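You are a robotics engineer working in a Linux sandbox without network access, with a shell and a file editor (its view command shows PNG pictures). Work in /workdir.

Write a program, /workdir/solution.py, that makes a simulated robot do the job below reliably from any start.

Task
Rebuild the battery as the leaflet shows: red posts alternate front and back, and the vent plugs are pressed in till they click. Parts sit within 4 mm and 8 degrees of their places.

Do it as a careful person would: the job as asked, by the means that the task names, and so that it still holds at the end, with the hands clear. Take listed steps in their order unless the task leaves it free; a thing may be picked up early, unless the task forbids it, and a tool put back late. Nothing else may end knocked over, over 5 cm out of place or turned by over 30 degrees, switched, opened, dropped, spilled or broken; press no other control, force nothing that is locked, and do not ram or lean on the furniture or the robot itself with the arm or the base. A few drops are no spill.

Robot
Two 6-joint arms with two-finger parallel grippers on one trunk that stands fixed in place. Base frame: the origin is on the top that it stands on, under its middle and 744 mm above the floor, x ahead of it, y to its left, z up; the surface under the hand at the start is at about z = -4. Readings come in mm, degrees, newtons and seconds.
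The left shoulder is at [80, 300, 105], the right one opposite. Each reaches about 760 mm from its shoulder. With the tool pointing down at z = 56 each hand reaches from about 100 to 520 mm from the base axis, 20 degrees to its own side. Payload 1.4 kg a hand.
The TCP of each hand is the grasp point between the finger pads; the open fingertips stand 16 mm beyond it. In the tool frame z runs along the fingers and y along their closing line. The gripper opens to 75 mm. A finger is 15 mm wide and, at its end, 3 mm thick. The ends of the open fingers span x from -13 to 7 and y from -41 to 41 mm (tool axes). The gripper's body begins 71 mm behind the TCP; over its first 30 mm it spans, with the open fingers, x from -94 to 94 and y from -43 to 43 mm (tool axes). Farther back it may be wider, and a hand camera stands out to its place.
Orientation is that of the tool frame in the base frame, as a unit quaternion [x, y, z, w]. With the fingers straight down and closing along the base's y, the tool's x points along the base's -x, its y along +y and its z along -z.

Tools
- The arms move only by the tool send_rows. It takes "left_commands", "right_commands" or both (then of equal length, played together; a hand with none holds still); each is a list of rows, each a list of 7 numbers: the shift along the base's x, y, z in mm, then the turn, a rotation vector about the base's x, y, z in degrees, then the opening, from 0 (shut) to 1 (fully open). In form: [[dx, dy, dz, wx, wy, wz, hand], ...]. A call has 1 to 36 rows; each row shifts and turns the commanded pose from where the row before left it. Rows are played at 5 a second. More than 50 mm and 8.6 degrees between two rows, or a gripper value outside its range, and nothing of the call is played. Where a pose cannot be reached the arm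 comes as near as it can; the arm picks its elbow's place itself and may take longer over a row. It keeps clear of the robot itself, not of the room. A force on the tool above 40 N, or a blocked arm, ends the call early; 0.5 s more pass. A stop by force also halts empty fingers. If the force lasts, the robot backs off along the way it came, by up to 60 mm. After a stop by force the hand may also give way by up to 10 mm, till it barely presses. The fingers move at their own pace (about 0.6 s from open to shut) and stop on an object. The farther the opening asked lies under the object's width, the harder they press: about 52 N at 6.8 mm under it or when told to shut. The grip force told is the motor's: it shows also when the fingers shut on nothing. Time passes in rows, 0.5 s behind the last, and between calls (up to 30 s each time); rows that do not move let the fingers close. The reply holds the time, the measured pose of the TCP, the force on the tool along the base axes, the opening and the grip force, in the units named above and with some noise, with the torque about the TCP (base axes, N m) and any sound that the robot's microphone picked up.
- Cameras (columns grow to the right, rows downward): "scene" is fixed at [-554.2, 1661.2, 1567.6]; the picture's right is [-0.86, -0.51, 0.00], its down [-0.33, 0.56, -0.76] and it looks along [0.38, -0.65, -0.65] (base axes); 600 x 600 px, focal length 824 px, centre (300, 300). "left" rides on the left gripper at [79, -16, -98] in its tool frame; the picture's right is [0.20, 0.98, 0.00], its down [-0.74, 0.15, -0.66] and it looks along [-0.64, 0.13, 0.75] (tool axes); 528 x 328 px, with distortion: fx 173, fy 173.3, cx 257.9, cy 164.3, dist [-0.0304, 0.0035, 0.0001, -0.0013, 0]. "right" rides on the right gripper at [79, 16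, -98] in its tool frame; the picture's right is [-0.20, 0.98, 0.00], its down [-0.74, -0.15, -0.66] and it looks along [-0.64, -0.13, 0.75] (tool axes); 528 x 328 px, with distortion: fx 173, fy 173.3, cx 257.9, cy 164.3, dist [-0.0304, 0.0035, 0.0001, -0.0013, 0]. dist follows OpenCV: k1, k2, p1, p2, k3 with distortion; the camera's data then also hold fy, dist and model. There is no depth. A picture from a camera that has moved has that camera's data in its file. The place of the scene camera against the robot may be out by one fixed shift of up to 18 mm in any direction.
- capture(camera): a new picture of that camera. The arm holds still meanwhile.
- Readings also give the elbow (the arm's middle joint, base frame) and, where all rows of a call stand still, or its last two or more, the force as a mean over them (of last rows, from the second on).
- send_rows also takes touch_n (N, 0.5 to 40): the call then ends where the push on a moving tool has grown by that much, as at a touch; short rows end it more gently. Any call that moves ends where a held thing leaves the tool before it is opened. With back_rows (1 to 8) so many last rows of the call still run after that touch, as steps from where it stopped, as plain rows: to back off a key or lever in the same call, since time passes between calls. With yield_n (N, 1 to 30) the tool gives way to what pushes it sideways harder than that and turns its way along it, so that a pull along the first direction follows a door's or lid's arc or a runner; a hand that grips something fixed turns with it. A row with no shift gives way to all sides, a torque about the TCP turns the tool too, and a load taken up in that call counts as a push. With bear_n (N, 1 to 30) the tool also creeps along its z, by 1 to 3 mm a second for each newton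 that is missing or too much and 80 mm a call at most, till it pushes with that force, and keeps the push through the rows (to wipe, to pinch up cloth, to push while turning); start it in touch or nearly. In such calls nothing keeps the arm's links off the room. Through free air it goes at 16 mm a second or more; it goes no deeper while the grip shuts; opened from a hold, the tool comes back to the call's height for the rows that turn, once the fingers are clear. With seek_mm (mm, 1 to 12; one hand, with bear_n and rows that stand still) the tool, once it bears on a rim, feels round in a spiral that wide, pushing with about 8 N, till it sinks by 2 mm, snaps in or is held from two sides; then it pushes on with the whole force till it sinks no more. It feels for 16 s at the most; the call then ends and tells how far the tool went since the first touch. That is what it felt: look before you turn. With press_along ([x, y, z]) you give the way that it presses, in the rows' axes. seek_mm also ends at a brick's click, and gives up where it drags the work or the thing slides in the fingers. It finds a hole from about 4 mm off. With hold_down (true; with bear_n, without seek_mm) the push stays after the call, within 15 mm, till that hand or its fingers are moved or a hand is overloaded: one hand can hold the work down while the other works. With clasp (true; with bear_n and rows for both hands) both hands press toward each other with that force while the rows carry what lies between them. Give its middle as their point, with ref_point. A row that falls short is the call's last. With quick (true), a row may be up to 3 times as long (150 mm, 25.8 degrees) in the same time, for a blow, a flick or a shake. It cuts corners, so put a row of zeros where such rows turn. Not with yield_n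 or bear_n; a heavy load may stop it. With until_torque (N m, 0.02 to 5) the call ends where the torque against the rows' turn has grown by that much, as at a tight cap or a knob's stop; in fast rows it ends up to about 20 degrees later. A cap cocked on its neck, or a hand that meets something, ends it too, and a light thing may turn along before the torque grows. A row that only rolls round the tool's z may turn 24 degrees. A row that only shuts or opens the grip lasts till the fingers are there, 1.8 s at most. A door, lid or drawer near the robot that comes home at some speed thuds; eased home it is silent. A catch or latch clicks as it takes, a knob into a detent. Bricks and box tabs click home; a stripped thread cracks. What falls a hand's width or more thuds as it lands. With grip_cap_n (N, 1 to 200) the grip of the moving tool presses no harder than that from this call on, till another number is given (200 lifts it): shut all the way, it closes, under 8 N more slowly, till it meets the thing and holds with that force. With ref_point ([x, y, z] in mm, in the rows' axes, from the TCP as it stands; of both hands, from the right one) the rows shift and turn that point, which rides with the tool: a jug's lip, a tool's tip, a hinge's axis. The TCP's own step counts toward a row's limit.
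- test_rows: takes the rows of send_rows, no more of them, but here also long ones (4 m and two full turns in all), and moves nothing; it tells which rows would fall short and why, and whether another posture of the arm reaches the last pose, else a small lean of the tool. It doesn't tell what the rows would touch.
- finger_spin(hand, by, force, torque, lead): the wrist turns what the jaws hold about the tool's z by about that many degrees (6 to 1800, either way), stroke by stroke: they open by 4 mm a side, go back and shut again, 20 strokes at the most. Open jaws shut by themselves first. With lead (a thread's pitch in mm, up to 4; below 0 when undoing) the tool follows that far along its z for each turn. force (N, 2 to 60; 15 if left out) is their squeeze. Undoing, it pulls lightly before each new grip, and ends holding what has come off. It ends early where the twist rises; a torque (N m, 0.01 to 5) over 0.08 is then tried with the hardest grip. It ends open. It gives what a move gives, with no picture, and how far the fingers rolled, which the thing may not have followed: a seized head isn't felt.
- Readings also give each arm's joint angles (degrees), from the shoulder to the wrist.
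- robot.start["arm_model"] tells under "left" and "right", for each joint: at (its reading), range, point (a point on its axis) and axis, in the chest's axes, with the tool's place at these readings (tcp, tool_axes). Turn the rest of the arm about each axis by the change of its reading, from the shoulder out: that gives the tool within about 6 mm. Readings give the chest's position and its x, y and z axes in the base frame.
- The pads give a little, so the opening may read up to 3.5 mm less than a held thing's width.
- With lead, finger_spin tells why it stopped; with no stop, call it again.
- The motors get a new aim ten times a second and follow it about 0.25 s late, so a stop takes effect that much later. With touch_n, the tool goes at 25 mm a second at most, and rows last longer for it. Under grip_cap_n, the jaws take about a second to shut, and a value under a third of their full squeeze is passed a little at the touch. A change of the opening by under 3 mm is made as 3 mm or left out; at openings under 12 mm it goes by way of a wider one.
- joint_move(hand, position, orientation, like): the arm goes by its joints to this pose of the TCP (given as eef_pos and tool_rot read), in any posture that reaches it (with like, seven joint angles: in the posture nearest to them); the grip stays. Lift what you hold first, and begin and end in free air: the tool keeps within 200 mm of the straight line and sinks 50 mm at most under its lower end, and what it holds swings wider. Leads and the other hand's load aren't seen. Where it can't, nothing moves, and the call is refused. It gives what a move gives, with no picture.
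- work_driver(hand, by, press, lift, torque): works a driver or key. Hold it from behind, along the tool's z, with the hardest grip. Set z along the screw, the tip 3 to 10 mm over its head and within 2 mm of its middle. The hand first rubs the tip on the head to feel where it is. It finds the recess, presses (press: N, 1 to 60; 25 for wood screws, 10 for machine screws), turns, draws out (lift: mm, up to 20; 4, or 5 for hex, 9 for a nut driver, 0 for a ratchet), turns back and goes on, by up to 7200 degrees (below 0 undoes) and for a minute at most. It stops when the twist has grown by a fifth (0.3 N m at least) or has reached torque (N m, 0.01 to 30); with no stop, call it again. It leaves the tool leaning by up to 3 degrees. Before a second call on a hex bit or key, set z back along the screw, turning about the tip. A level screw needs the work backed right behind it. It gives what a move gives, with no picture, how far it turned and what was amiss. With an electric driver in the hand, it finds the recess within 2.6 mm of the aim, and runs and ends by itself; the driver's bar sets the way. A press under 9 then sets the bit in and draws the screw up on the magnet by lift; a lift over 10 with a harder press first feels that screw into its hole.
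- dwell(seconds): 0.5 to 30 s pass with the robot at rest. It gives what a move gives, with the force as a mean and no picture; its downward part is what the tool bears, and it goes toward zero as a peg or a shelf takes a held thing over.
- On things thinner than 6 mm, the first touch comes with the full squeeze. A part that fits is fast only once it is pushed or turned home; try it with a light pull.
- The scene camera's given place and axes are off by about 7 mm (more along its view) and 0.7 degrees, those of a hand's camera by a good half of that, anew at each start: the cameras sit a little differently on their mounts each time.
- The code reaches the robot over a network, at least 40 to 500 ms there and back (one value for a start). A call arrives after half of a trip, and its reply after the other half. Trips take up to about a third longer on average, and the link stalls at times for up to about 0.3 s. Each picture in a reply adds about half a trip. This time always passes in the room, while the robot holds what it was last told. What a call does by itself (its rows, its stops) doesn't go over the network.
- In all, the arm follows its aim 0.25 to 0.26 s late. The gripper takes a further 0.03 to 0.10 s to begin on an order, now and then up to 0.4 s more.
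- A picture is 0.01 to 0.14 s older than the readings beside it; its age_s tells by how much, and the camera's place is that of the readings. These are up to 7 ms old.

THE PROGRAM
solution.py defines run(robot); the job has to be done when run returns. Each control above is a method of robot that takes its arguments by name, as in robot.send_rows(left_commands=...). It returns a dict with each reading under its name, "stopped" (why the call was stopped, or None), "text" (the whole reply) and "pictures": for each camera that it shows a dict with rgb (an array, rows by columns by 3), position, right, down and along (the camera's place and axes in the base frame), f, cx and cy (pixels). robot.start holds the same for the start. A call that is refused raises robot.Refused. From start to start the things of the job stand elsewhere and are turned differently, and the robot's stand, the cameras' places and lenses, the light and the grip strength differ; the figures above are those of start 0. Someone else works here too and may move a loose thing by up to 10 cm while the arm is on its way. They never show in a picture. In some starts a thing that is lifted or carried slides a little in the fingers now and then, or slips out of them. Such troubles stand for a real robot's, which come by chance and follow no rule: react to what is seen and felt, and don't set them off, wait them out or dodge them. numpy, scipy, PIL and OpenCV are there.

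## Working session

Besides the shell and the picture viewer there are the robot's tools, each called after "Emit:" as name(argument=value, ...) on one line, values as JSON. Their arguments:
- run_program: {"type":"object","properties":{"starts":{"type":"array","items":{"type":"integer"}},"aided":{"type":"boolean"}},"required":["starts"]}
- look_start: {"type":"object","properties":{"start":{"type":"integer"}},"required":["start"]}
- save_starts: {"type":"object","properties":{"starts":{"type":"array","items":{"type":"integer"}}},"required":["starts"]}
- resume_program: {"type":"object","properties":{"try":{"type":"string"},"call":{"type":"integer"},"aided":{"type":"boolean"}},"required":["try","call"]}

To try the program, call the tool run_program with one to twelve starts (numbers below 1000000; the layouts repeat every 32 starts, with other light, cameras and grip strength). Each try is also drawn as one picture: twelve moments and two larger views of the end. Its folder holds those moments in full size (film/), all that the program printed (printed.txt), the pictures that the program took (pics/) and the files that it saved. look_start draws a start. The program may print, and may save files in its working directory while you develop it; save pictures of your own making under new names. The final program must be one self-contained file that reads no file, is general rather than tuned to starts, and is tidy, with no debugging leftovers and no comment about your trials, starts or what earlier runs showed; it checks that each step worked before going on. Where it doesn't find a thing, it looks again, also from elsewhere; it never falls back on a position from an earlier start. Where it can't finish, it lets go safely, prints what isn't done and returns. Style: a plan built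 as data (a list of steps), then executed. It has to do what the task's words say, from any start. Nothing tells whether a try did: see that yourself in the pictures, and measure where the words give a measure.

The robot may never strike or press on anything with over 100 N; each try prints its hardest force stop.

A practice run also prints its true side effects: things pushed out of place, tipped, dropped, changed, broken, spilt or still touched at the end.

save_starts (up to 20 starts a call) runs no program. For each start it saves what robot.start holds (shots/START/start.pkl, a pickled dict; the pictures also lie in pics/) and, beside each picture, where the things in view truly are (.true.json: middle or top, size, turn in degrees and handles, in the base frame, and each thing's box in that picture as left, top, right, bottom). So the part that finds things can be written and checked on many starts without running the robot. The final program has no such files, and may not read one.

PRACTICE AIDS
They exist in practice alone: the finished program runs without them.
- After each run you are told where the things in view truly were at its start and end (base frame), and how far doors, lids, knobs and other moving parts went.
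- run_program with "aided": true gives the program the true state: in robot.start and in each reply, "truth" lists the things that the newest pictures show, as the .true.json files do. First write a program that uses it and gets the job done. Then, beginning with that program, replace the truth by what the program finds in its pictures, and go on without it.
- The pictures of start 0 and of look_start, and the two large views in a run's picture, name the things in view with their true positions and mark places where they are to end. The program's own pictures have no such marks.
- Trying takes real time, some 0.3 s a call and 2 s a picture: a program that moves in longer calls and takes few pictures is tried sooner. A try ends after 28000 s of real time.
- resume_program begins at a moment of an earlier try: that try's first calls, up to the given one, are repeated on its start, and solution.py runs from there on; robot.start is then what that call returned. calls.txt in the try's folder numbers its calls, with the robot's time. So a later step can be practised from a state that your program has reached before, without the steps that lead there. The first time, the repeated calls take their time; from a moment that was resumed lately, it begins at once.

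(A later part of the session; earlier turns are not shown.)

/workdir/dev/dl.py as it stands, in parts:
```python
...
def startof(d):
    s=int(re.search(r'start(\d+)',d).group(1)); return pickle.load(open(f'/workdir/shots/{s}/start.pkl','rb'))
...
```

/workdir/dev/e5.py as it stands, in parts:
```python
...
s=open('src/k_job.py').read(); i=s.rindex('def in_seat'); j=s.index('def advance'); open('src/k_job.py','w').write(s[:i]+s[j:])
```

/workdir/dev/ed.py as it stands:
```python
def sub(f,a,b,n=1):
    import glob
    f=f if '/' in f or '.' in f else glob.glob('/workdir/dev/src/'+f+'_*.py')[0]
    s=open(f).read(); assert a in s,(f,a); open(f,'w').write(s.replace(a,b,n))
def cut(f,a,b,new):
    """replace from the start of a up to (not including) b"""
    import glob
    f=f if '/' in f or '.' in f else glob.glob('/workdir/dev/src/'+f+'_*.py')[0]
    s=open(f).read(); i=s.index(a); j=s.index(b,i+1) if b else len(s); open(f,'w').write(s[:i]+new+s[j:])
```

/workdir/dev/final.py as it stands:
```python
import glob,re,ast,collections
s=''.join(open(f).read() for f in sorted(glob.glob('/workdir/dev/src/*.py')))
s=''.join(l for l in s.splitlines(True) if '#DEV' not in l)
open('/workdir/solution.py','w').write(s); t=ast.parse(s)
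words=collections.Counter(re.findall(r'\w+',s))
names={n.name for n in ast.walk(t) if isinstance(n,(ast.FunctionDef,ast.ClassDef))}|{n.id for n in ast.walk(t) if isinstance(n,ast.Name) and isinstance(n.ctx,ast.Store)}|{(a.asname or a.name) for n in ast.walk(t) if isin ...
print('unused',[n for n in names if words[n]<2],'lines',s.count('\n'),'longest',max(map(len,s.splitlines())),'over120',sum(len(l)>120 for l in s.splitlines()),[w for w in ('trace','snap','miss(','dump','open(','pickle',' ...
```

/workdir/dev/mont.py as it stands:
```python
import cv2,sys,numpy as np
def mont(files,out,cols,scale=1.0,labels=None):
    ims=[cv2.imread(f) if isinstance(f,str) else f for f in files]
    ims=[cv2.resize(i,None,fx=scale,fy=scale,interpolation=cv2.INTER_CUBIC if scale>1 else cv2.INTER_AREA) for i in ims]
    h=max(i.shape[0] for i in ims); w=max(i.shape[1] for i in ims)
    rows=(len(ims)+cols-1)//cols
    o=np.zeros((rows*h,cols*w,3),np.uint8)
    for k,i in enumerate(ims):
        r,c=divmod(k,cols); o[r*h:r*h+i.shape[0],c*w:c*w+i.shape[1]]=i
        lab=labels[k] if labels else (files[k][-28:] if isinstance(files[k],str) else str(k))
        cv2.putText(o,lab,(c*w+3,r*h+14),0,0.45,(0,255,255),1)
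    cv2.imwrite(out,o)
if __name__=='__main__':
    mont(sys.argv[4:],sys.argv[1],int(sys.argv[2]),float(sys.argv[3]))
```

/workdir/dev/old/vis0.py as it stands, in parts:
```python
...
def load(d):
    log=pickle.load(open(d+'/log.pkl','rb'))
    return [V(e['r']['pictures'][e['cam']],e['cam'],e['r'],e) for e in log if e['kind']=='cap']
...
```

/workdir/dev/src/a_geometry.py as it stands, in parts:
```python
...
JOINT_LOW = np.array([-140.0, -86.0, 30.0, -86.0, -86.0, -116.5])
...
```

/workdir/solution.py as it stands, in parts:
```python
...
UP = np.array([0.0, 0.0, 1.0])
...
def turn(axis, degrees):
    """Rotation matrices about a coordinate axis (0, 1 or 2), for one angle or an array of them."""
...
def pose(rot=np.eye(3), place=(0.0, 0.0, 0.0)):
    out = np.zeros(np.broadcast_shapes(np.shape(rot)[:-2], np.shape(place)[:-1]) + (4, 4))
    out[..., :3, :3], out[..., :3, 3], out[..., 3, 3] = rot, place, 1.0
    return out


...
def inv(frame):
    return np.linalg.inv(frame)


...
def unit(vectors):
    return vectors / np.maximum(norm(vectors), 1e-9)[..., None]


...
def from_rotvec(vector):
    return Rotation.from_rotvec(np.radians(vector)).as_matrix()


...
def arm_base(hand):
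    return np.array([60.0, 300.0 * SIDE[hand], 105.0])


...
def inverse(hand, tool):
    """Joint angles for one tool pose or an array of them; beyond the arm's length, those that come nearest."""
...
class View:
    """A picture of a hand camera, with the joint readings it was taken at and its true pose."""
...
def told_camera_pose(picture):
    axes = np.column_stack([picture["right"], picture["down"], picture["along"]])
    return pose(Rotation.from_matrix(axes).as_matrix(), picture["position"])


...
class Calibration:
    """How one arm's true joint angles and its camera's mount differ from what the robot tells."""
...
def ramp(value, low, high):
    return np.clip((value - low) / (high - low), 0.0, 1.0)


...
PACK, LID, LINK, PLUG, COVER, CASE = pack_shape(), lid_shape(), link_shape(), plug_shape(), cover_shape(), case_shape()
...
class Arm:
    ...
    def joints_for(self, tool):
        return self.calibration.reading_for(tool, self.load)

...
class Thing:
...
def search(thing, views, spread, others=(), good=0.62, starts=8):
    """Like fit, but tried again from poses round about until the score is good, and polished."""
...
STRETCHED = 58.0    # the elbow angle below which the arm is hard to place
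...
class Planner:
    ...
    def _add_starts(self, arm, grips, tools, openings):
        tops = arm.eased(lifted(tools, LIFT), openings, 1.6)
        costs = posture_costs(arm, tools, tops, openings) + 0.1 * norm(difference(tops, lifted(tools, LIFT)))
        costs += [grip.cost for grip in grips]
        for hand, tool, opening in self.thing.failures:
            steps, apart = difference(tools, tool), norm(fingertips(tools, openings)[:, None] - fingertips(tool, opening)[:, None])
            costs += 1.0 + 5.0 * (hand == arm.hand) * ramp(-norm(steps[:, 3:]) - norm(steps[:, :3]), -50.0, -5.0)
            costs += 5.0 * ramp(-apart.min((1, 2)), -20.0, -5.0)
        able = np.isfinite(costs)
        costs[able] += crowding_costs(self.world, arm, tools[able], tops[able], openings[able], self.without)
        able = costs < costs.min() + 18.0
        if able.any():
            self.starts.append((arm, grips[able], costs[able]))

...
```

Emit:
resume_program(try="043_start1082", call=631)

```text
start 1082: the program ran to its end; ended at 1402 s after 16 calls; force stops 0; side effects: none; picture: runs/045_start1082/film.png
truly, at the start (base frame, mm): lead plate pack middle [150.0, 23.0, 51.0], turned -96.0 degrees; lead plate pack middle [588.0, 38.0, 51.0], turned 98.0 degrees; lead plate pack middle [300.0, -32.0, 59.0], turned -83.0 degrees; lead plate pack middle [446.0, -166.0, 51.0], turned 70.0 degrees; lead plate pack middle [175.0, -206.0, 51.0], turned -158.0 degrees; lead plate pack middle [552.0, 103.0, 51.0], turned 122.0 degrees; battery lid middle [499.0, -494.0, 22.0], turned -83.0 degrees; lead link middle [500.0, -284.0, 1.0], turned -136.0 degrees; lead link middle [247.0, -290.0, 1.0], turned 96.0 degrees; lead link middle [141.0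, -517.0, 1.0], turned -31.0 degrees; lead link middle [628.0, -523.0, 1.0], turned -102.0 degrees; lead link middle [297.0, -408.0, 7.0], turned 150.0 degrees; plus terminal cover middle [259.0, -596.0, 7.0], turned -170.0 degrees; vent plug middle [425.0, -236.0, 6.0], turned 142.0 degrees; vent plug middle [399.0, -446.0, 14.0], turned 97.0 degrees; vent plug middle [404.0, -486.0, 14.0], turned 97.0 degrees
truly, at the end (base frame, mm): lead plate pack middle [340.0, -187.0, 57.0], turned 97.0 degrees; lead plate pack middle [342.0, -216.0, 57.0], turned -83.0 degrees; lead plate pack middle [345.0, -245.0, 57.0], turned 97.0 degrees; lead plate pack middle [335.0, -159.0, 57.0], turned -83.0 degrees; lead plate pack middle [350.0, -273.0, 57.0], turned -83.0 degrees; battery lid middle [344.0, -230.0, 94.0], turned -83.0 degrees; lead link middle [323.0, -262.0, 101.0], turned -83.0 degrees; lead link middle [363.0, -170.0, 101.0], turned -83.0 degrees; lead link middle [368.0, -227.0, 101.0], turned 97.0 degrees; lead link middle [628.0, -523.0, 1.0], turned -102.0 degrees; lead link middle [316.0, -205.0, 101.0], turned -83.0 degrees; plus terminal cover middle [259.0, -596.0, 7.0], turned -170.0 degrees; vent plug middle [425.0, -236.0, 6.0], turned 142.0 degrees; vent plug middle [398.0, -446.0, 14.0], turned 96.0 degrees; vent plug middle [403.0, -486.0, 14.0], turned 96.0 degrees; vent plug middle [407.0, -525.0, 14.0], turned 96.0 degrees
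```

```bash
cd /workdir/dev; cp old/final2.py ../solution.py; cat > q62.py <<'E'
from dl import *
def pic(f):
    p=json.load(open(f+'.json')); p['rgb']=cv2.imread(f+'.png')[...,::-1].copy(); return p
d='/workdir/runs/043_start1082/pics/'
st=startof('start26'); cal=Calibration('right',st); c=np.array([628,-523,1.]); rad=unit((c-arm_base('right'))*[1,1,0]); tan=np.cross(UP,rad)
for f in [d+'%d_right'%n for n in (587,621,655,689,826)]+[x[:-4] for x in sorted(glob.glob('/workdir/runs/045_start1082/pics/*_right.png'))]:
    p=pic(f); v=View('right',p,cal,0.)
    t=max((search(Thing(LINK,pose(from_rotvec(-5*tan)@turn(2,-102),c+a*tan+10*rad+6*UP)),[v],[4,4,3,1,1,3.],starts=3) for a in (-15,-7,0)),key=lambda t:t.score)
    print(f[-9:],v.joints,'score %.2f'%t.score,'rad/tan/z',np.array([rad,tan,UP])@(t.place-c))
E
python3 q62.py
```

```text
587_right [-22.62  57.49  36.84  48.83   3.67   7.96] score 0.82 rad/tan/z [13.79 -9.75  6.82]
621_right [-21.98  61.88  28.78  53.97   3.56   8.38] score 0.82 rad/tan/z [ 14.76 -15.36   9.4 ]
655_right [-21.91  56.07  39.73  46.82   3.62   7.83] score 0.82 rad/tan/z [ 11.44 -11.48   6.14]
689_right [-22.38  61.4   29.65  52.87   3.83   7.84] score 0.82 rad/tan/z [ 15.69 -15.8    8.8 ]
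826_right [-24.16  50.64  54.48  32.03   7.2    8.63] score 0.79 rad/tan/z [ 6.31 -3.51  3.62]
694_right [-22.88  57.62  36.7   48.99   3.61   7.87] score 0.80 rad/tan/z [ 13.35 -11.85   7.56]
696_right [-23.13  57.73  35.47  49.71   3.59   7.85] score 0.83 rad/tan/z [ 13.65 -10.86   7.89]
698_right [-22.57  57.99  35.98  49.17   3.67   8.08] score 0.84 rad/tan/z [ 13.52 -13.78   7.55]
700_right [-22.77  57.8   36.16  49.37   2.92   8.  ] score 0.81 rad/tan/z [ 13.03 -12.68   8.17]
702_right [-22.96  57.76  35.89  49.63   4.15   8.09] score 0.82 rad/tan/z [ 12.67 -13.83   8.31]
704_right [-23.05  59.72  31.54  51.28   4.22   7.94] score 0.81 rad/tan/z [ 14.54 -14.3    8.84]
706_right [-22.87  49.58  53.3   34.78   6.75   8.71] score 0.83 rad/tan/z [ 7.06 -7.05  4.4 ]
```

```bash
cd /workdir/dev; python3 - <<'E'
from ed import *
sub('h',"""        for hand, tool, opening in self.thing.failures:
""","""        stretch = ramp(STRETCHED - arm.joints_for(tops)[:, 2], 0.0, STRETCHED - JOINT_LOW[2])
        for hand, tool, opening in self.thing.failures:
""")
sub('h',"costs += 5.0 * ramp(-apart.min((1, 2)), -20.0, -5.0)\n","costs += 5.0 * ramp(-apart.min((1, 2)), -20.0, -5.0) + 3.0 * stretch\n")
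E
grep -n "^def ramp" -A3 src/a_geometry.py; python3 final.py; diff ../solution.py old/final2.py; cp ../solution.py old/final3.py; cp -r src old/src16
```

```text
unused ['run'] lines 2330 longest 139 over120 40 ['snap', 'miss(']
1638d1637
<         stretch = ramp(STRETCHED - arm.joints_for(tops)[:, 2], 0.0, STRETCHED - JOINT_LOW[2])
1642c1641
<             costs += 5.0 * ramp(-apart.min((1, 2)), -20.0, -5.0) + 3.0 * stretch
---
>             costs += 5.0 * ramp(-apart.min((1, 2)), -20.0, -5.0)
```

Emit:
run_program(starts=[1082,1088,1090,1091,1093,1094,1096,1097,1099,1101,1108,1113])

```text
start 1082: the program ran to its end; ended at 1679 s after 803 calls; force stops 0; side effects: none; picture: runs/046_start1082/film.png
truly, at the start (base frame, mm): lead plate pack middle [150.0, 23.0, 51.0], turned -96.0 degrees; lead plate pack middle [588.0, 38.0, 51.0], turned 98.0 degrees; lead plate pack middle [300.0, -32.0, 59.0], turned -83.0 degrees; lead plate pack middle [446.0, -166.0, 51.0], turned 70.0 degrees; lead plate pack middle [175.0, -206.0, 51.0], turned -158.0 degrees; lead plate pack middle [552.0, 103.0, 51.0], turned 122.0 degrees; battery lid middle [499.0, -494.0, 22.0], turned -83.0 degrees; lead link middle [500.0, -284.0, 1.0], turned -136.0 degrees; lead link middle [247.0, -290.0, 1.0], turned 96.0 degrees; lead link middle [141.0, -517.0, 1.0], turned -31.0 degrees; lead link middle [628.0, -523.0, 1.0], turned -102.0 degrees; lead link middle [297.0, -408.0, 7.0], turned 150.0 degrees; plus terminal cover middle [259.0, -596.0, 7.0], turned -170.0 degrees; vent plug middle [425.0, -236.0, 6.0], turned 142.0 degrees; vent plug middle [399.0, -446.0, 14.0], turned 97.0 degrees; vent plug middle [404.0, -486.0, 14.0], turned 97.0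 degrees
truly, at the end (base frame, mm): lead plate pack middle [343.0, -216.0, 57.0], turned -83.0 degrees; lead plate pack middle [354.0, -303.0, 57.0], turned 97.0 degrees; lead plate pack middle [347.0, -246.0, 57.0], turned 97.0 degrees; lead plate pack middle [339.0, -189.0, 57.0], turned 97.0 degrees; lead plate pack middle [350.0, -274.0, 57.0], turned -83.0 degrees; battery lid middle [344.0, -232.0, 94.0], turned -83.0 degrees; lead link middle [369.0, -228.0, 101.0], turned -82.0 degrees; lead link middle [362.0, -172.0, 101.0], turned -84.0 degrees; lead link middle [323.0, -263.0, 101.0], turned 97.0 degrees; lead link middle [376.0, -286.0, 101.0], turned -84.0 degrees; lead link middle [316.0, -206.0, 101.0], turned -80.0 degrees; plus terminal cover middle [310.0, -163.0, 107.0], turned -71.0 degrees; vent plug middle [335.0, -160.0, 107.0], turned -53.0 degrees; vent plug middle [339.0, -188.0, 107.0], turned 14.0 degrees; vent plug middle [342.0, -217.0, 107.0], turned 14.0 degrees; vent plug middle [345.0, -246.0, 107.0], turned 14.0 degrees
link of cells 5 and 6: it is not where it was
link of cells 5 and 6: it is not where it was
link of cells 5 and 6: it is not where it was
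link of cells 5 and 6: it is not where it was
plus terminal cover: it is not where it was
The battery is rebuilt.

start 1088: the program ran to its end; ended at 1235 s after 648 calls; force stops 0; side effects: none; picture: runs/046_start1088/film.png
truly, at the start (base frame, mm): lead plate pack middle [338.0, 575.0, 51.0], turned 81.0 degrees; lead plate pack middle [449.0, 280.0, 51.0], turned -58.0 degrees; lead plate pack middle [607.0, 466.0, 51.0], turned 49.0 degrees; lead plate pack middle [385.0, 508.0, 59.0], turned -93.0 degrees; lead plate pack middle [381.0, 446.0, 59.0], turned -93.0 degrees; lead plate pack middle [132.0, 225.0, 51.0], turned -10.0 degrees; battery lid middle [429.0, -180.0, 18.0], turned 149.0 degrees; lead link middle [48.0, -129.0, 1.0], turned 38.0 degrees; lead link middle [399.0, 44.0, 7.0], turned 176.0 degrees; lead link middle [183.0, 166.0, 1.0], turned 138.0 degrees; lead link middle [414.0, 135.0, 1.0], turned 100.0 degrees; lead link middle [96.0, 16.0, 1.0], turned 57.0 degrees; plus terminal cover middle [164.0, 99.0, 7.0], turned -153.0 degrees; vent plug middle [306.0, 94.0, 6.0], turned -89.0 degrees; vent plug middle [317.0, -12.0, 14.0], turned 85.0 degrees; vent plug middle [314.0, -52.0, 14.0], turned 85.0 degrees
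truly, at the end (base frame, mm): lead plate pack middle [310.0, 253.0, 57.0], turned 85.0 degrees; lead plate pack middle [312.0, 281.0, 57.0], turned -95.0 degrees; lead plate pack middle [304.0, 167.0, 57.0], turned -95.0 degrees; lead plate pack middle [306.0, 195.0, 57.0], turned 86.0 degrees; lead plate pack middle [309.0, 224.0, 57.0], turned -95.0 degrees; lead plate pack middle [301.0, 138.0, 57.0], turned 85.0 degrees; battery lid middle [306.0, 210.0, 94.0], turned -95.0 degrees; lead link middle [279.0, 183.0, 101.0], turned -95.0 degrees; lead link middle [332.0, 207.0, 101.0], turned -95.0 degrees; lead link middle [284.0, 240.0, 101.0], turned -95.0 degrees; lead link middle [336.0, 265.0, 101.0], turned 85.0 degrees; lead link middle [327.0, 150.0, 101.0], turned 85.0 degrees; plus terminal cover middle [286.0, 283.0, 107.0], turned -67.0 degrees; vent plug middle [312.0, 282.0, 107.0], turned 109.0 degrees; vent plug middle [310.0, 253.0, 107.0], turned -10.0 degrees; vent plug middle [307.0, 224.0, 107.0], turned 170.0 degrees
link of cells 4 and 5: it doesn't go in
The battery is rebuilt.

start 1090: the program ran to its end; ended at 1008 s after 564 calls; force stops 0; side effects: none; picture: runs/046_start1090/film.png
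truly, at the start (base frame, mm): lead plate pack middle [323.0, 201.0, 59.0], turned 170.0 degrees; lead plate pack middle [185.0, 228.0, 55.0], turned 106.0 degrees; lead plate pack middle [187.0, 6.0, 51.0], turned -137.0 degrees; lead plate pack middle [509.0, 249.0, 51.0], turned 67.0 degrees; lead plate pack middle [433.0, 32.0, 51.0], turned 79.0 degrees; lead plate pack middle [353.0, 52.0, 23.0], turned -115.0 degrees; battery lid middle [441.0, -412.0, 22.0], turned 84.0 degrees; lead link middle [144.0, -279.0, 1.0], turned -103.0 degrees; lead link middle [413.0, -41.0, 1.0], turned -162.0 degrees; lead link middle [182.0, -97.0, 1.0], turned 174.0 degrees; lead link middle [246.0, -372.0, 7.0], turned 116.0 degrees; lead link middle [172.0, -372.0, 1.0], turned -82.0 degrees; plus terminal cover middle [450.0, -230.0, 13.0], turned 36.0 degrees; vent plug middle [421.0, -89.0, 6.0], turned 90.0 degrees; vent plug middle [349.0, -294.0, 14.0], turned 92.0 degrees; vent plug middle [350.0, -334.0, 14.0], turned 92.0 degrees
truly, at the end (base frame, mm): lead plate pack middle [312.0, -61.0, 56.0], turned -88.0 degrees; lead plate pack middle [315.0, -119.0, 56.0], turned -88.0 degrees; lead plate pack middle [309.0, -4.0, 56.0], turned -89.0 degrees; lead plate pack middle [313.0, -90.0, 56.0], turned 92.0 degrees; lead plate pack middle [311.0, -33.0, 57.0], turned 92.0 degrees; lead plate pack middle [315.0, -147.0, 56.0], turned 92.0 degrees; battery lid middle [312.0, -76.0, 94.0], turned 92.0 degrees; lead link middle [339.0, -133.0, 101.0], turned 93.0 degrees; lead link middle [288.0, -106.0, 101.0], turned -87.0 degrees; lead link middle [336.0, -18.0, 101.0], turned 93.0 degrees; lead link middle [286.0, -48.0, 101.0], turned 92.0 degrees; lead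 link middle [338.0, -75.0, 101.0], turned -88.0 degrees; plus terminal cover middle [283.0, -5.0, 107.0], turned 15.0 degrees; vent plug middle [310.0, -4.0, 107.0], turned 1.0 degrees; vent plug middle [311.0, -33.0, 107.0], turned 3.0 degrees; vent plug middle [312.0, -62.0, 107.0], turned 25.0 degrees
plate pack of cell 6: stopped in row 5 (left hand): the held thing left the tool
The battery is rebuilt.

start 1091: the program ran to its end; ended at 1150 s after 536 calls; force stops 0; side effects: none; picture: runs/046_start1091/film.png
truly, at the start (base frame, mm): lead plate pack middle [184.0, 313.0, 11.0], turned -15.0 degrees; lead plate pack middle [317.0, 473.0, 55.0], turned 162.0 degrees; lead plate pack middle [158.0, 133.0, 47.0], turned -64.0 degrees; lead plate pack middle [409.0, 281.0, 47.0], turned -74.0 degrees; lead plate pack middle [93.0, 490.0, 47.0], turned 169.0 degrees; lead plate pack middle [357.0, 346.0, 51.0], turned -149.0 degrees; battery lid middle [414.0, 10.0, 16.0], turned 83.0 degrees; lead link middle [421.0, -253.0, -3.0], turned 153.0 degrees; lead link middle [159.0, -60.0, -3.0], turned 99.0 degrees; lead link middle [218.0, -68.0, 3.0], turned 112.0 degrees; lead link middle [381.0, 166.0, -3.0], turned -135.0 degrees; plus terminal cover middle [180.0, 30.0, 3.0], turned -172.0 degrees; vent plug middle [320.0, -14.0, 10.0], turned 92.0 degrees; vent plug middle [322.0, -54.0, 10.0], turned 92.0 degrees; vent plug middle [323.0, -94.0, 10.0], turned 92.0 degrees; vent plug middle [325.0, -134.0, 10.0], turned 92.0 degrees
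truly, at the end (base frame, mm): lead plate pack middle [285.0, 132.0, 53.0], turned 93.0 degrees; lead plate pack middle [283.0, 189.0, 53.0], turned 93.0 degrees; lead plate pack middle [281.0, 247.0, 53.0], turned 92.0 degrees; lead plate pack middle [282.0, 219.0, 53.0], turned -88.0 degrees; lead plate pack middle [284.0, 161.0, 53.0], turned -87.0 degrees; lead plate pack middle [280.0, 276.0, 53.0], turned -88.0 degrees; battery lid middle [281.0, 204.0, 90.0], turned 92.0 degrees; lead link middle [310.0, 147.0, 97.0], turned -88.0 degrees; lead link middle [307.0, 205.0, 97.0], turned -87.0 degrees; lead link middle [256.0, 232.0, 97.0], turned 92.0 degrees; lead link middle [304.0, 263.0, 97.0], turned -88.0 degrees; lead link middle [258.0, 174.0, 97.0], turned 92.0 degrees; plus terminal cover middle [254.0, 276.0, 103.0], turned -79.0 degrees; vent plug middle [278.0, 277.0, 103.0], turned 109.0 degrees; vent plug middle [280.0, 248.0, 103.0], turned -175.0 degrees; vent plug middle [281.0, 219.0, 103.0], turned -175.0 degrees
The battery is rebuilt.

start 1093: the program ran to its end; ended at 1466 s after 742 calls; force stops 0; side effects: none; picture: runs/046_start1093/film.png
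truly, at the start (base frame, mm): lead plate pack middle [477.0, 402.0, 49.0], turned -21.0 degrees; lead plate pack middle [307.0, 228.0, 49.0], turned 107.0 degrees; lead plate pack middle [395.0, 178.0, 49.0], turned 110.0 degrees; lead plate pack middle [426.0, 290.0, 6.0], turned 9.0 degrees; lead plate pack middle [100.0, 47.0, 49.0], turned -78.0 degrees; lead plate pack middle [228.0, 336.0, 57.0], turned -175.0 degrees; battery lid middle [456.0, -170.0, 20.0], turned -79.0 degrees; lead link middle [183.0, -79.0, 0.0], turned 134.0 degrees; lead link middle [386.0, 87.0, 0.0], turned 110.0 degrees; lead link middle [192.0, -242.0, 0.0], turned -105.0 degrees; lead link middle [354.0, -332.0, 4.0], turned 102.0 degrees; plus terminal cover middle [304.0, -353.0, 3.0], turned -179.0 degrees; vent plug middle [352.0, -129.0, 13.0], turned 101.0 degrees; vent plug middle [360.0, -169.0, 13.0], turned 101.0 degrees; vent plug middle [367.0, -208.0, 13.0], turned 101.0 degrees; vent plug middle [375.0, -247.0, 13.0], turned 101.0 degrees
truly, at the end (base frame, mm): lead plate pack middle [277.0, 94.0, 55.0], turned -79.0 degrees; lead plate pack middle [289.0, 38.0, 55.0], turned -79.0 degrees; lead plate pack middle [271.0, 123.0, 55.0], turned 101.0 degrees; lead plate pack middle [293.0, 9.0, 55.0], turned 101.0 degrees; lead plate pack middle [283.0, 65.0, 55.0], turned 101.0 degrees; lead plate pack middle [265.0, 151.0, 55.0], turned -79.0 degrees; battery lid middle [279.0, 81.0, 92.0], turned -79.0 degrees; lead link middle [303.0, 84.0, 100.0], turned -79.0 degrees; lead link middle [249.0, 104.0, 100.0], turned -79.0 degrees; lead link middle [315.0, 29.0, 100.0], turned -79.0 degrees; lead link middle [261.0, 47.0, 100.0], turned 102.0 degrees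; lead link middle [293.0, 142.0, 100.0], turned 101.0 degrees; plus terminal cover middle [241.0, 147.0, 106.0], turned -155.0 degrees; vent plug middle [293.0, 9.0, 106.0], turned 69.0 degrees; vent plug middle [265.0, 152.0, 106.0], turned 135.0 degrees; vent plug middle [271.0, 123.0, 106.0], turned 67.0 degrees
plate pack of cell 2: stopped in row 4 (left hand): the held thing left the tool
plate pack of cell 4: stopped in row 5 (left hand): the held thing left the tool
plate pack of cell 6: stopped in row 5 (left hand): the held thing left the tool
link of cells 1 and 2: it is not where it was
The battery is rebuilt.

start 1094: the program ran to its end; ended at 1135 s after 596 calls; force stops 0; side effects: none; picture: runs/046_start1094/film.png
truly, at the start (base frame, mm): lead plate pack middle [511.0, 10.0, 22.0], turned -3.0 degrees; lead plate pack middle [350.0, 83.0, 57.0], turned 3.0 degrees; lead plate pack middle [198.0, -101.0, 49.0], turned -83.0 degrees; lead plate pack middle [430.0, -76.0, 49.0], turned -118.0 degrees; lead plate pack middle [161.0, -9.0, 49.0], turned 55.0 degrees; lead plate pack middle [128.0, 78.0, 49.0], turned -179.0 degrees; battery lid middle [531.0, -463.0, 10.0], turned -12.0 degrees; lead link middle [456.0, -344.0, 5.0], turned 51.0 degrees; lead link middle [445.0, -252.0, -1.0], turned -3.0 degrees; lead link middle [139.0, -444.0, -1.0], turned -168.0 degrees; lead link middle [152.0, -264.0, -1.0], turned -137.0 degrees; lead link middle [204.0, -460.0, -1.0], turned -45.0 degrees; plus terminal cover middle [437.0, -289.0, 5.0], turned 96.0 degrees; vent plug middle [342.0, -349.0, 12.0], turned 90.0 degrees; vent plug middle [342.0, -389.0, 12.0], turned 90.0 degrees; vent plug middle [343.0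, -429.0, 12.0], turned 90.0 degrees
truly, at the end (base frame, mm): lead plate pack middle [312.0, -241.0, 55.0], turned 90.0 degrees; lead plate pack middle [312.0, -212.0, 55.0], turned -89.0 degrees; lead plate pack middle [312.0, -96.0, 55.0], turned -89.0 degrees; lead plate pack middle [313.0, -155.0, 55.0], turned -90.0 degrees; lead plate pack middle [313.0, -125.0, 55.0], turned 91.0 degrees; lead plate pack middle [313.0, -183.0, 55.0], turned 91.0 degrees; battery lid middle [312.0, -169.0, 92.0], turned 90.0 degrees; lead link middle [287.0, -140.0, 99.0], turned -89.0 degrees; lead link middle [337.0, -110.0, 99.0], turned -89.0 degrees; lead link middle [288.0, -198.0, 99.0], turned -90.0 degrees; lead link middle [337.0, -226.0, 99.0], turned -89.0 degrees; lead link middle [337.0, -169.0, 99.0], turned 91.0 degrees; plus terminal cover middle [287.0, -98.0, 105.0], turned -8.0 degrees; vent plug middle [312.0, -97.0, 106.0], turned 0.0 degrees; vent plug middle [312.0, -126.0, 106.0], turned 0.0 degrees; vent plug middle [312.0, -155.0, 106.0], turned 0.0 degrees
plate pack of cell 6: the fingers don't get round it
The battery is rebuilt.

start 1096: the program ran to its end; ended at 936 s after 515 calls; force stops 0; side effects: none; picture: runs/046_start1096/film.png
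truly, at the start (base frame, mm): lead plate pack middle [401.0, 22.0, 51.0], turned -39.0 degrees; lead plate pack middle [115.0, 38.0, 51.0], turned 114.0 degrees; lead plate pack middle [354.0, 121.0, 51.0], turned 170.0 degrees; lead plate pack middle [470.0, 395.0, 51.0], turned 121.0 degrees; lead plate pack middle [105.0, 148.0, 51.0], turned -87.0 degrees; lead plate pack middle [223.0, -95.0, 51.0], turned -11.0 degrees; battery lid middle [488.0, -244.0, 22.0], turned -75.0 degrees; lead link middle [161.0, -340.0, 1.0], turned -26.0 degrees; lead link middle [500.0, -382.0, 6.0], turned 91.0 degrees; lead link middle [475.0, -30.0, 1.0], turned 58.0 degrees; lead link middle [160.0, -190.0, 1.0], turned 96.0 degrees; lead link middle [346.0, -412.0, 7.0], turned 104.0 degrees; plus terminal cover middle [368.0, -290.0, 13.0], turned 95.0 degrees; vent plug middle [427.0, -99.0, 6.0], turned 2.0 degrees; vent plug middle [382.0, -210.0, 14.0], turned 105.0 degrees; vent plug middle [392.0, -248.0, 14.0], turned 105.0 degrees
truly, at the end (base frame, mm): lead plate pack middle [294.0, 11.0, 57.0], turned -75.0 degrees; lead plate pack middle [309.0, -47.0, 57.0], turned -75.0 degrees; lead plate pack middle [279.0, 65.0, 57.0], turned -75.0 degrees; lead plate pack middle [317.0, -74.0, 57.0], turned 104.0 degrees; lead plate pack middle [302.0, -18.0, 57.0], turned 105.0 degrees; lead plate pack middle [288.0, 37.0, 57.0], turned 105.0 degrees; battery lid middle [297.0, -5.0, 94.0], turned -75.0 degrees; lead link middle [336.0, -54.0, 101.0], turned -75.0 degrees; lead link middle [322.0, 2.0, 101.0], turned 105.0 degrees; lead link middle [280.0, -39.0, 101.0], turned 105.0 degrees; lead link middle [307.0, 57.0, 101.0], turned 106.0 degrees; lead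 link middle [266.0, 17.0, 101.0], turned 105.0 degrees; plus terminal cover middle [255.0, 58.0, 107.0], turned -170.0 degrees; vent plug middle [279.0, 65.0, 107.0], turned -141.0 degrees; vent plug middle [286.0, 37.0, 107.0], turned -39.0 degrees; vent plug middle [294.0, 9.0, 107.0], turned -151.0 degrees
The battery is rebuilt.

start 1097: the program ran to its end; ended at 1241 s after 588 calls; force stops 0; side effects: none; picture: runs/046_start1097/film.png
truly, at the start (base frame, mm): lead plate pack middle [168.0, 515.0, 53.0], turned 130.0 degrees; lead plate pack middle [421.0, 470.0, 53.0], turned -49.0 degrees; lead plate pack middle [227.0, 714.0, 57.0], turned 80.0 degrees; lead plate pack middle [536.0, 697.0, 53.0], turned -132.0 degrees; lead plate pack middle [545.0, 614.0, 53.0], turned -117.0 degrees; lead plate pack middle [166.0, 409.0, 53.0], turned 83.0 degrees; battery lid middle [421.0, 5.0, 22.0], turned 112.0 degrees; lead link middle [417.0, 161.0, 9.0], turned 28.0 degrees; lead link middle [121.0, 209.0, 3.0], turned 23.0 degrees; lead link middle [254.0, 32.0, 9.0], turned 156.0 degrees; lead link middle [420.0, 291.0, 3.0], turned -2.0 degrees; plus terminal cover middle [131.0, 123.0, 9.0], turned 129.0 degrees; vent plug middle [420.0, 237.0, 8.0], turned -101.0 degrees; vent plug middle [328.0, 148.0, 16.0], turned 85.0 degrees; vent plug middle [325.0, 108.0, 16.0], turned 85.0 degrees; vent plug middle [321.0, 68.0, 16.0], turned 85.0 degrees
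truly, at the end (base frame, mm): lead plate pack middle [317.0, 355.0, 59.0], turned 85.0 degrees; lead plate pack middle [322.0, 441.0, 59.0], turned -95.0 degrees; lead plate pack middle [319.0, 384.0, 59.0], turned -95.0 degrees; lead plate pack middle [311.0, 298.0, 59.0], turned 85.0 degrees; lead plate pack middle [313.0, 327.0, 59.0], turned -95.0 degrees; lead plate pack middle [320.0, 412.0, 59.0], turned 85.0 degrees; battery lid middle [317.0, 370.0, 96.0], turned -95.0 degrees; lead link middle [337.0, 310.0, 103.0], turned -95.0 degrees; lead link middle [342.0, 368.0, 103.0], turned 85.0 degrees; lead link middle [290.0, 343.0, 103.0], turned 85.0 degrees; lead link middle [294.0, 400.0, 103.0], turned -94.0 degrees; lead link middle [346.0, 425.0, 103.0], turned 85.0 degrees; plus terminal cover middle [296.0, 443.0, 109.0], turned -102.0 degrees; vent plug middle [323.0, 442.0, 109.0], turned 141.0 degrees; vent plug middle [321.0, 413.0, 109.0], turned -11.0 degrees; vent plug middle [318.0, 384.0, 109.0], turned 102.0 degrees
link of cells 2 and 3: the fingers don't get round it
The battery is rebuilt.

start 1099: the program ran to its end; ended at 1268 s after 609 calls; force stops 0; side effects: none; picture: runs/046_start1099/film.png
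truly, at the start (base frame, mm): lead plate pack middle [421.0, 557.0, 58.0], turned -102.0 degrees; lead plate pack middle [514.0, 333.0, 50.0], turned 96.0 degrees; lead plate pack middle [509.0, 273.0, 50.0], turned -107.0 degrees; lead plate pack middle [687.0, 451.0, 50.0], turned 124.0 degrees; lead plate pack middle [558.0, 629.0, 24.0], turned 78.0 degrees; lead plate pack middle [185.0, 437.0, 50.0], turned 126.0 degrees; battery lid middle [456.0, -155.0, 19.0], turned -52.0 degrees; lead link middle [454.0, 139.0, 0.0], turned -84.0 degrees; lead link middle [157.0, -18.0, 0.0], turned 8.0 degrees; lead link middle [521.0, 155.0, 0.0], turned 132.0 degrees; lead link middle [86.0, -22.0, 0.0], turned -129.0 degrees; lead link middle [274.0, -52.0, 6.0], turned 143.0 degrees; plus terminal cover middle [171.0, -98.0, 6.0], turned -168.0 degrees; vent plug middle [374.0, 113.0, 5.0], turned -139.0 degrees; vent plug middle [352.0, 12.0, 13.0], turned 78.0 degrees; vent plug middle [343.0, -27.0, 13.0], turned 78.0 degrees
truly, at the end (base frame, mm): lead plate pack middle [374.0, 245.0, 56.0], turned -102.0 degrees; lead plate pack middle [380.0, 274.0, 56.0], turned 78.0 degrees; lead plate pack middle [386.0, 303.0, 56.0], turned -101.0 degrees; lead plate pack middle [362.0, 189.0, 56.0], turned -103.0 degrees; lead plate pack middle [356.0, 162.0, 56.0], turned 77.0 degrees; lead plate pack middle [368.0, 217.0, 56.0], turned 78.0 degrees; battery lid middle [370.0, 231.0, 93.0], turned -103.0 degrees; lead link middle [408.0, 283.0, 100.0], turned -102.0 degrees; lead link middle [395.0, 226.0, 100.0], turned 77.0 degrees; lead link middle [340.0, 209.0, 100.0], turned -102.0 degrees; lead link middle [382.0, 170.0, 100.0], turned 78.0 degrees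; lead link middle [352.0, 265.0, 100.0], turned 78.0 degrees; plus terminal cover middle [361.0, 307.0, 106.0], turned -90.0 degrees; vent plug middle [386.0, 302.0, 107.0], turned 73.0 degrees; vent plug middle [380.0, 274.0, 107.0], turned 155.0 degrees; vent plug middle [374.0, 246.0, 107.0], turned 154.0 degrees
link of cells 2 and 3: it is not where it was
The battery is rebuilt.

start 1101: the program ran to its end; ended at 1442 s after 670 calls; force stops 0; side effects: none; picture: runs/046_start1101/film.png
truly, at the start (base frame, mm): lead plate pack middle [184.0, 475.0, 54.0], turned 119.0 degrees; lead plate pack middle [498.0, 361.0, 11.0], turned -133.0 degrees; lead plate pack middle [634.0, 611.0, 54.0], turned -137.0 degrees; lead plate pack middle [502.0, 226.0, 54.0], turned 19.0 degrees; lead plate pack middle [260.0, 559.0, 54.0], turned -29.0 degrees; battery lid middle [445.0, -14.0, 25.0], turned -99.0 degrees; lead link middle [316.0, 146.0, 9.0], turned -134.0 degrees; lead link middle [108.0, -44.0, 5.0], turned 68.0 degrees; lead link middle [233.0, 28.0, 8.0], turned -75.0 degrees; lead link middle [285.0, 0.0, 11.0], turned -5.0 degrees; plus terminal cover middle [402.0, -208.0, 10.0], turned -132.0 degrees; vent plug middle [368.0, 100.0, 18.0], turned 81.0 degrees; vent plug middle [362.0, 61.0, 18.0], turned 81.0 degrees; vent plug middle [355.0, 21.0, 18.0], turned 81.0 degrees; vent plug middle [349.0, -18.0, 18.0], turned 81.0 degrees; vent plug middle [342.0, -58.0, 18.0], turned 81.0 degrees
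truly, at the end (base frame, mm): lead plate pack middle [364.0, 268.0, 60.0], turned 80.0 degrees; lead plate pack middle [356.0, 210.0, 60.0], turned 81.0 degrees; lead plate pack middle [361.0, 240.0, 60.0], turned -99.0 degrees; lead plate pack middle [375.0, 326.0, 60.0], turned 81.0 degrees; lead plate pack middle [370.0, 297.0, 60.0], turned -99.0 degrees; battery lid middle [366.0, 282.0, 97.0], turned -99.0 degrees; lead link middle [337.0, 258.0, 105.0], turned -98.0 degrees; lead link middle [383.0, 221.0, 105.0], turned 80.0 degrees; lead link middle [391.0, 278.0, 105.0], turned 82.0 degrees; lead link middle [401.0, 335.0, 105.0], turned 81.0 degrees; lead link middle [347.0, 315.0, 105.0], turned 80.0 degrees; plus terminal cover middle [353.0, 357.0, 110.0], turned -65.0 degrees; vent plug middle [378.0, 354.0, 111.0], turned -64.0 degrees; vent plug middle [373.0, 325.0, 111.0], turned 162.0 degrees; vent plug middle [369.0, 296.0, 111.0], turned 162.0 degrees; vent plug middle [364.0, 268.0, 111.0], turned 161.0 degrees
plate pack of cell 6: stopped in row 5 (left hand): the held thing left the tool
plate pack of cell 6: stopped in row 4 (left hand): the held thing left the tool
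The battery is rebuilt.

start 1108: the program ran to its end; ended at 1570 s after 824 calls; force stops 0; side effects: none; picture: runs/046_start1108/film.png
truly, at the start (base frame, mm): lead plate pack middle [182.0, 519.0, 54.0], turned -145.0 degrees; lead plate pack middle [482.0, 284.0, 54.0], turned 113.0 degrees; lead plate pack middle [624.0, 562.0, 54.0], turned 127.0 degrees; lead plate pack middle [616.0, 473.0, 54.0], turned 46.0 degrees; lead plate pack middle [430.0, 516.0, 62.0], turned 9.0 degrees; battery lid middle [413.0, -45.0, 25.0], turned -100.0 degrees; lead link middle [198.0, 237.0, 4.0], turned 17.0 degrees; lead link middle [145.0, 261.0, 4.0], turned -81.0 degrees; lead link middle [73.0, 101.0, 4.0], turned -39.0 degrees; lead link middle [298.0, -173.0, 7.0], turned -14.0 degrees; lead link middle [156.0, 137.0, 4.0], turned -54.0 degrees; plus terminal cover middle [292.0, 90.0, 16.0], turned -111.0 degrees; vent plug middle [353.0, 96.0, 15.0], turned 130.0 degrees; vent plug middle [330.0, 30.0, 17.0], turned 80.0 degrees; vent plug middle [324.0, -9.0, 17.0], turned 80.0 degrees; vent plug middle [317.0, -49.0, 17.0], turned 80.0 degrees
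truly, at the end (base frame, mm): lead plate pack middle [335.0, 238.0, 60.0], turned 81.0 degrees; lead plate pack middle [345.0, 295.0, 60.0], turned 80.0 degrees; lead plate pack middle [351.0, 324.0, 60.0], turned -99.0 degrees; lead plate pack middle [332.0, 210.0, 60.0], turned -100.0 degrees; lead plate pack middle [326.0, 182.0, 60.0], turned 80.0 degrees; lead plate pack middle [340.0, 267.0, 60.0], turned -100.0 degrees; battery lid middle [338.0, 252.0, 97.0], turned -99.0 degrees; lead link middle [373.0, 306.0, 104.0], turned 80.0 degrees; lead link middle [353.0, 191.0, 104.0], turned -100.0 degrees; lead link middle [363.0, 249.0, 104.0], turned 81.0 degrees; lead link middle [308.0, 228.0, 104.0], turned -100.0 degrees; lead link middle [317.0, 285.0, 104.0], turned -100.0 degrees; plus terminal cover middle [325.0, 328.0, 110.0], turned -120.0 degrees; vent plug middle [350.0, 324.0, 110.0], turned 121.0 degrees; vent plug middle [345.0, 295.0, 110.0], turned 161.0 degrees; vent plug middle [341.0, 267.0, 110.0], turned 161.0 degrees
plate pack of cell 4: it doesn't go in
plate pack of cell 4: it doesn't go in
plate pack of cell 6: the fingers don't get round it
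link of cells 5 and 6: it is not where it was
The battery is rebuilt.

start 1113: the program ran to its end; ended at 1450 s after 770 calls; force stops 0; side effects: none; picture: runs/046_start1113/film.png
truly, at the start (base frame, mm): lead plate pack middle [155.0, 117.0, 6.0], turned 6.0 degrees; lead plate pack middle [419.0, -27.0, 46.0], turned -86.0 degrees; lead plate pack middle [525.0, 124.0, 46.0], turned 9.0 degrees; lead plate pack middle [275.0, 233.0, 13.0], turned 96.0 degrees; lead plate pack middle [398.0, -100.0, 46.0], turned -139.0 degrees; lead plate pack middle [109.0, -89.0, 46.0], turned -26.0 degrees; battery lid middle [466.0, -441.0, 17.0], turned -84.0 degrees; lead link middle [325.0, -437.0, 3.0], turned -54.0 degrees; lead link middle [224.0, -282.0, -3.0], turned 161.0 degrees; lead link middle [157.0, -523.0, -3.0], turned 168.0 degrees; lead link middle [413.0, -307.0, 0.0], turned -1.0 degrees; lead link middle [117.0, -388.0, -3.0], turned 116.0 degrees; plus terminal cover middle [519.0, -605.0, 2.0], turned -95.0 degrees; vent plug middle [398.0, -347.0, 6.0], turned -90.0 degrees; vent plug middle [366.0, -391.0, 10.0], turned 96.0 degrees; vent plug middle [371.0, -431.0, 10.0], turned 96.0 degrees
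truly, at the end (base frame, mm): lead plate pack middle [310.0, -132.0, 52.0], turned 96.0 degrees; lead plate pack middle [323.0, -246.0, 52.0], turned 96.0 degrees; lead plate pack middle [306.0, -102.0, 52.0], turned -84.0 degrees; lead plate pack middle [314.0, -160.0, 52.0], turned -83.0 degrees; battery lid middle [314.0, -175.0, 89.0], turned -84.0 degrees; lead link middle [333.0, -115.0, 97.0], turned -84.0 degrees; lead link middle [340.0, -173.0, 97.0], turned -83.0 degrees; lead link middle [287.0, -150.0, 97.0], turned -84.0 degrees; lead link middle [292.0, -207.0, 97.0], turned 97.0 degrees; lead link middle [345.0, -230.0, 97.0], turned 96.0 degrees; plus terminal cover middle [281.0, -104.0, 102.0], turned -10.0 degrees; vent plug middle [322.0, -247.0, 103.0], turned -82.0 degrees; vent plug middle [307.0, -103.0, 103.0], turned 12.0 degrees; vent plug middle [310.0, -132.0, 103.0], turned 12.0 degrees; vent plug middle [319.0, -219.0, 103.0], turned -100.0 degrees; vent plug middle [313.0, -161.0, 103.0], turned 13.0 degrees
plate pack of cell 5: stopped in row 31 (right hand): the held thing left the tool
vent plug of cell 3: it doesn't go in
The battery is rebuilt.
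```

```bash
cd /workdir/dev; cat > q63.py <<'E'
from dl import *
st=startof('start26'); cal=Calibration('right',st)
for f in sorted(glob.glob('/workdir/runs/046_start1082/pics/*_right.json')):
    p=json.load(open(f))
    if p['position'][0]>470 and p['position'][1]<-430 and p['position'][2]<250:
        print(f[-14:],p['position'],inverse('right',told_camera_pose(p)@inv(cal.told_mount)))
E
python3 q63.py; cd ..; python3 - <<'E'
import cv2,numpy as np,glob
ims=[]
for d in sorted(glob.glob('runs/046_*')):
    f=sorted(glob.glob(d+'/pics/*.png'),key=lambda s:int(s.split('/')[-1].split('_')[0]))[-1]
    im=cv2.imread(f)[10:230,70:460].astype(np.float32)
    im=np.clip(255*(im/255)**0.7,0,255).astype(np.uint8)
    im=cv2.resize(im,None,fx=1.25,fy=1.25,interpolation=cv2.INTER_CUBIC)
    cv2.putText(im,d[-4:],(5,22),0,0.7,(255,255,0),2); ims.append(im)
cv2.imwrite('/tmp/m.png',np.vstack([np.hstack(ims[k:k+3]) for k in range(0,12,3)]))
E
cmp solution.py runs/046_start1113/solution.py && echo same; cat runs/046_*/printed.txt | sed 's/^[^:]*: //; s/stopped in row[^:]*: //' | sort | uniq -c
```

```text
418_right.json [501.8, -481.1, 96.6] [-22.66  56.65  39.35  47.08   3.85   8.43]
451_right.json [510.6, -480.3, 98.2] [-22.16  62.12  28.52  52.66   4.15   8.64]
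484_right.json [502.9, -478.9, 100.8] [-22.19  60.32  31.49  52.98   3.91   9.14]
518_right.json [504.6, -479.6, 101.3] [-22.22  60.33  31.31  52.54   4.05   9.09]
652_right.json [497.5, -476.4, 83.4] [-22.65  46.5   60.81  29.2    5.38   8.07]
same
     12 The battery is rebuilt.
      4 it doesn't go in
      8 it is not where it was
      3 the fingers don't get round it
      7 the held thing left the tool
```

View /tmp/m.png

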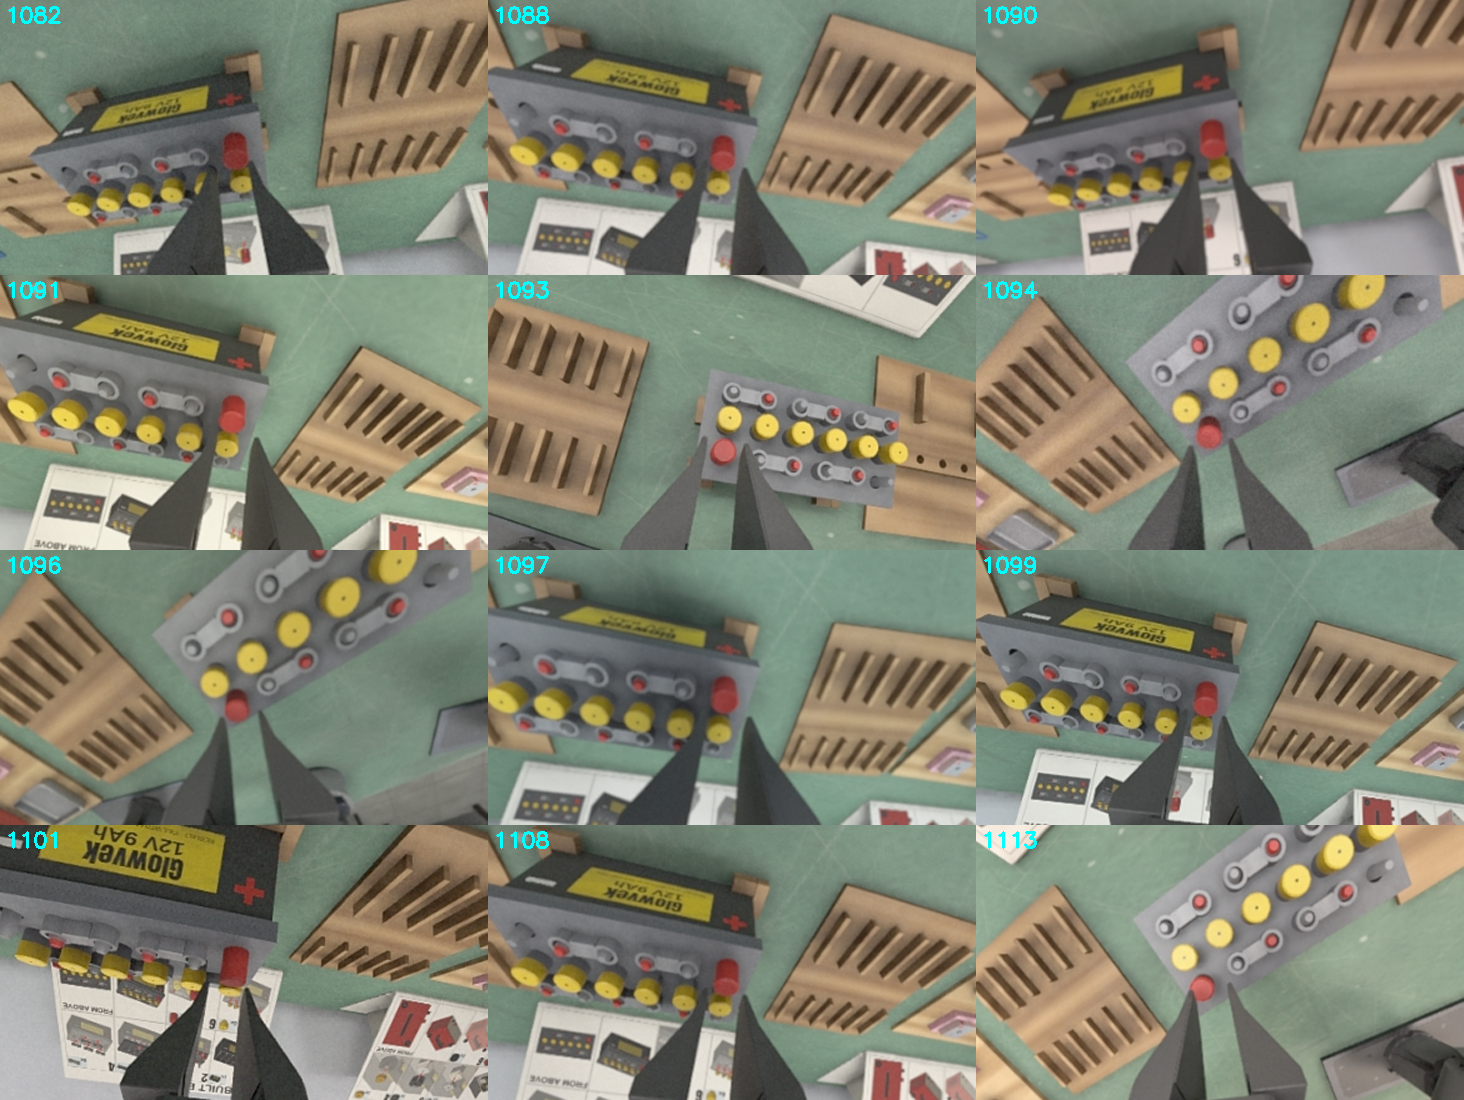

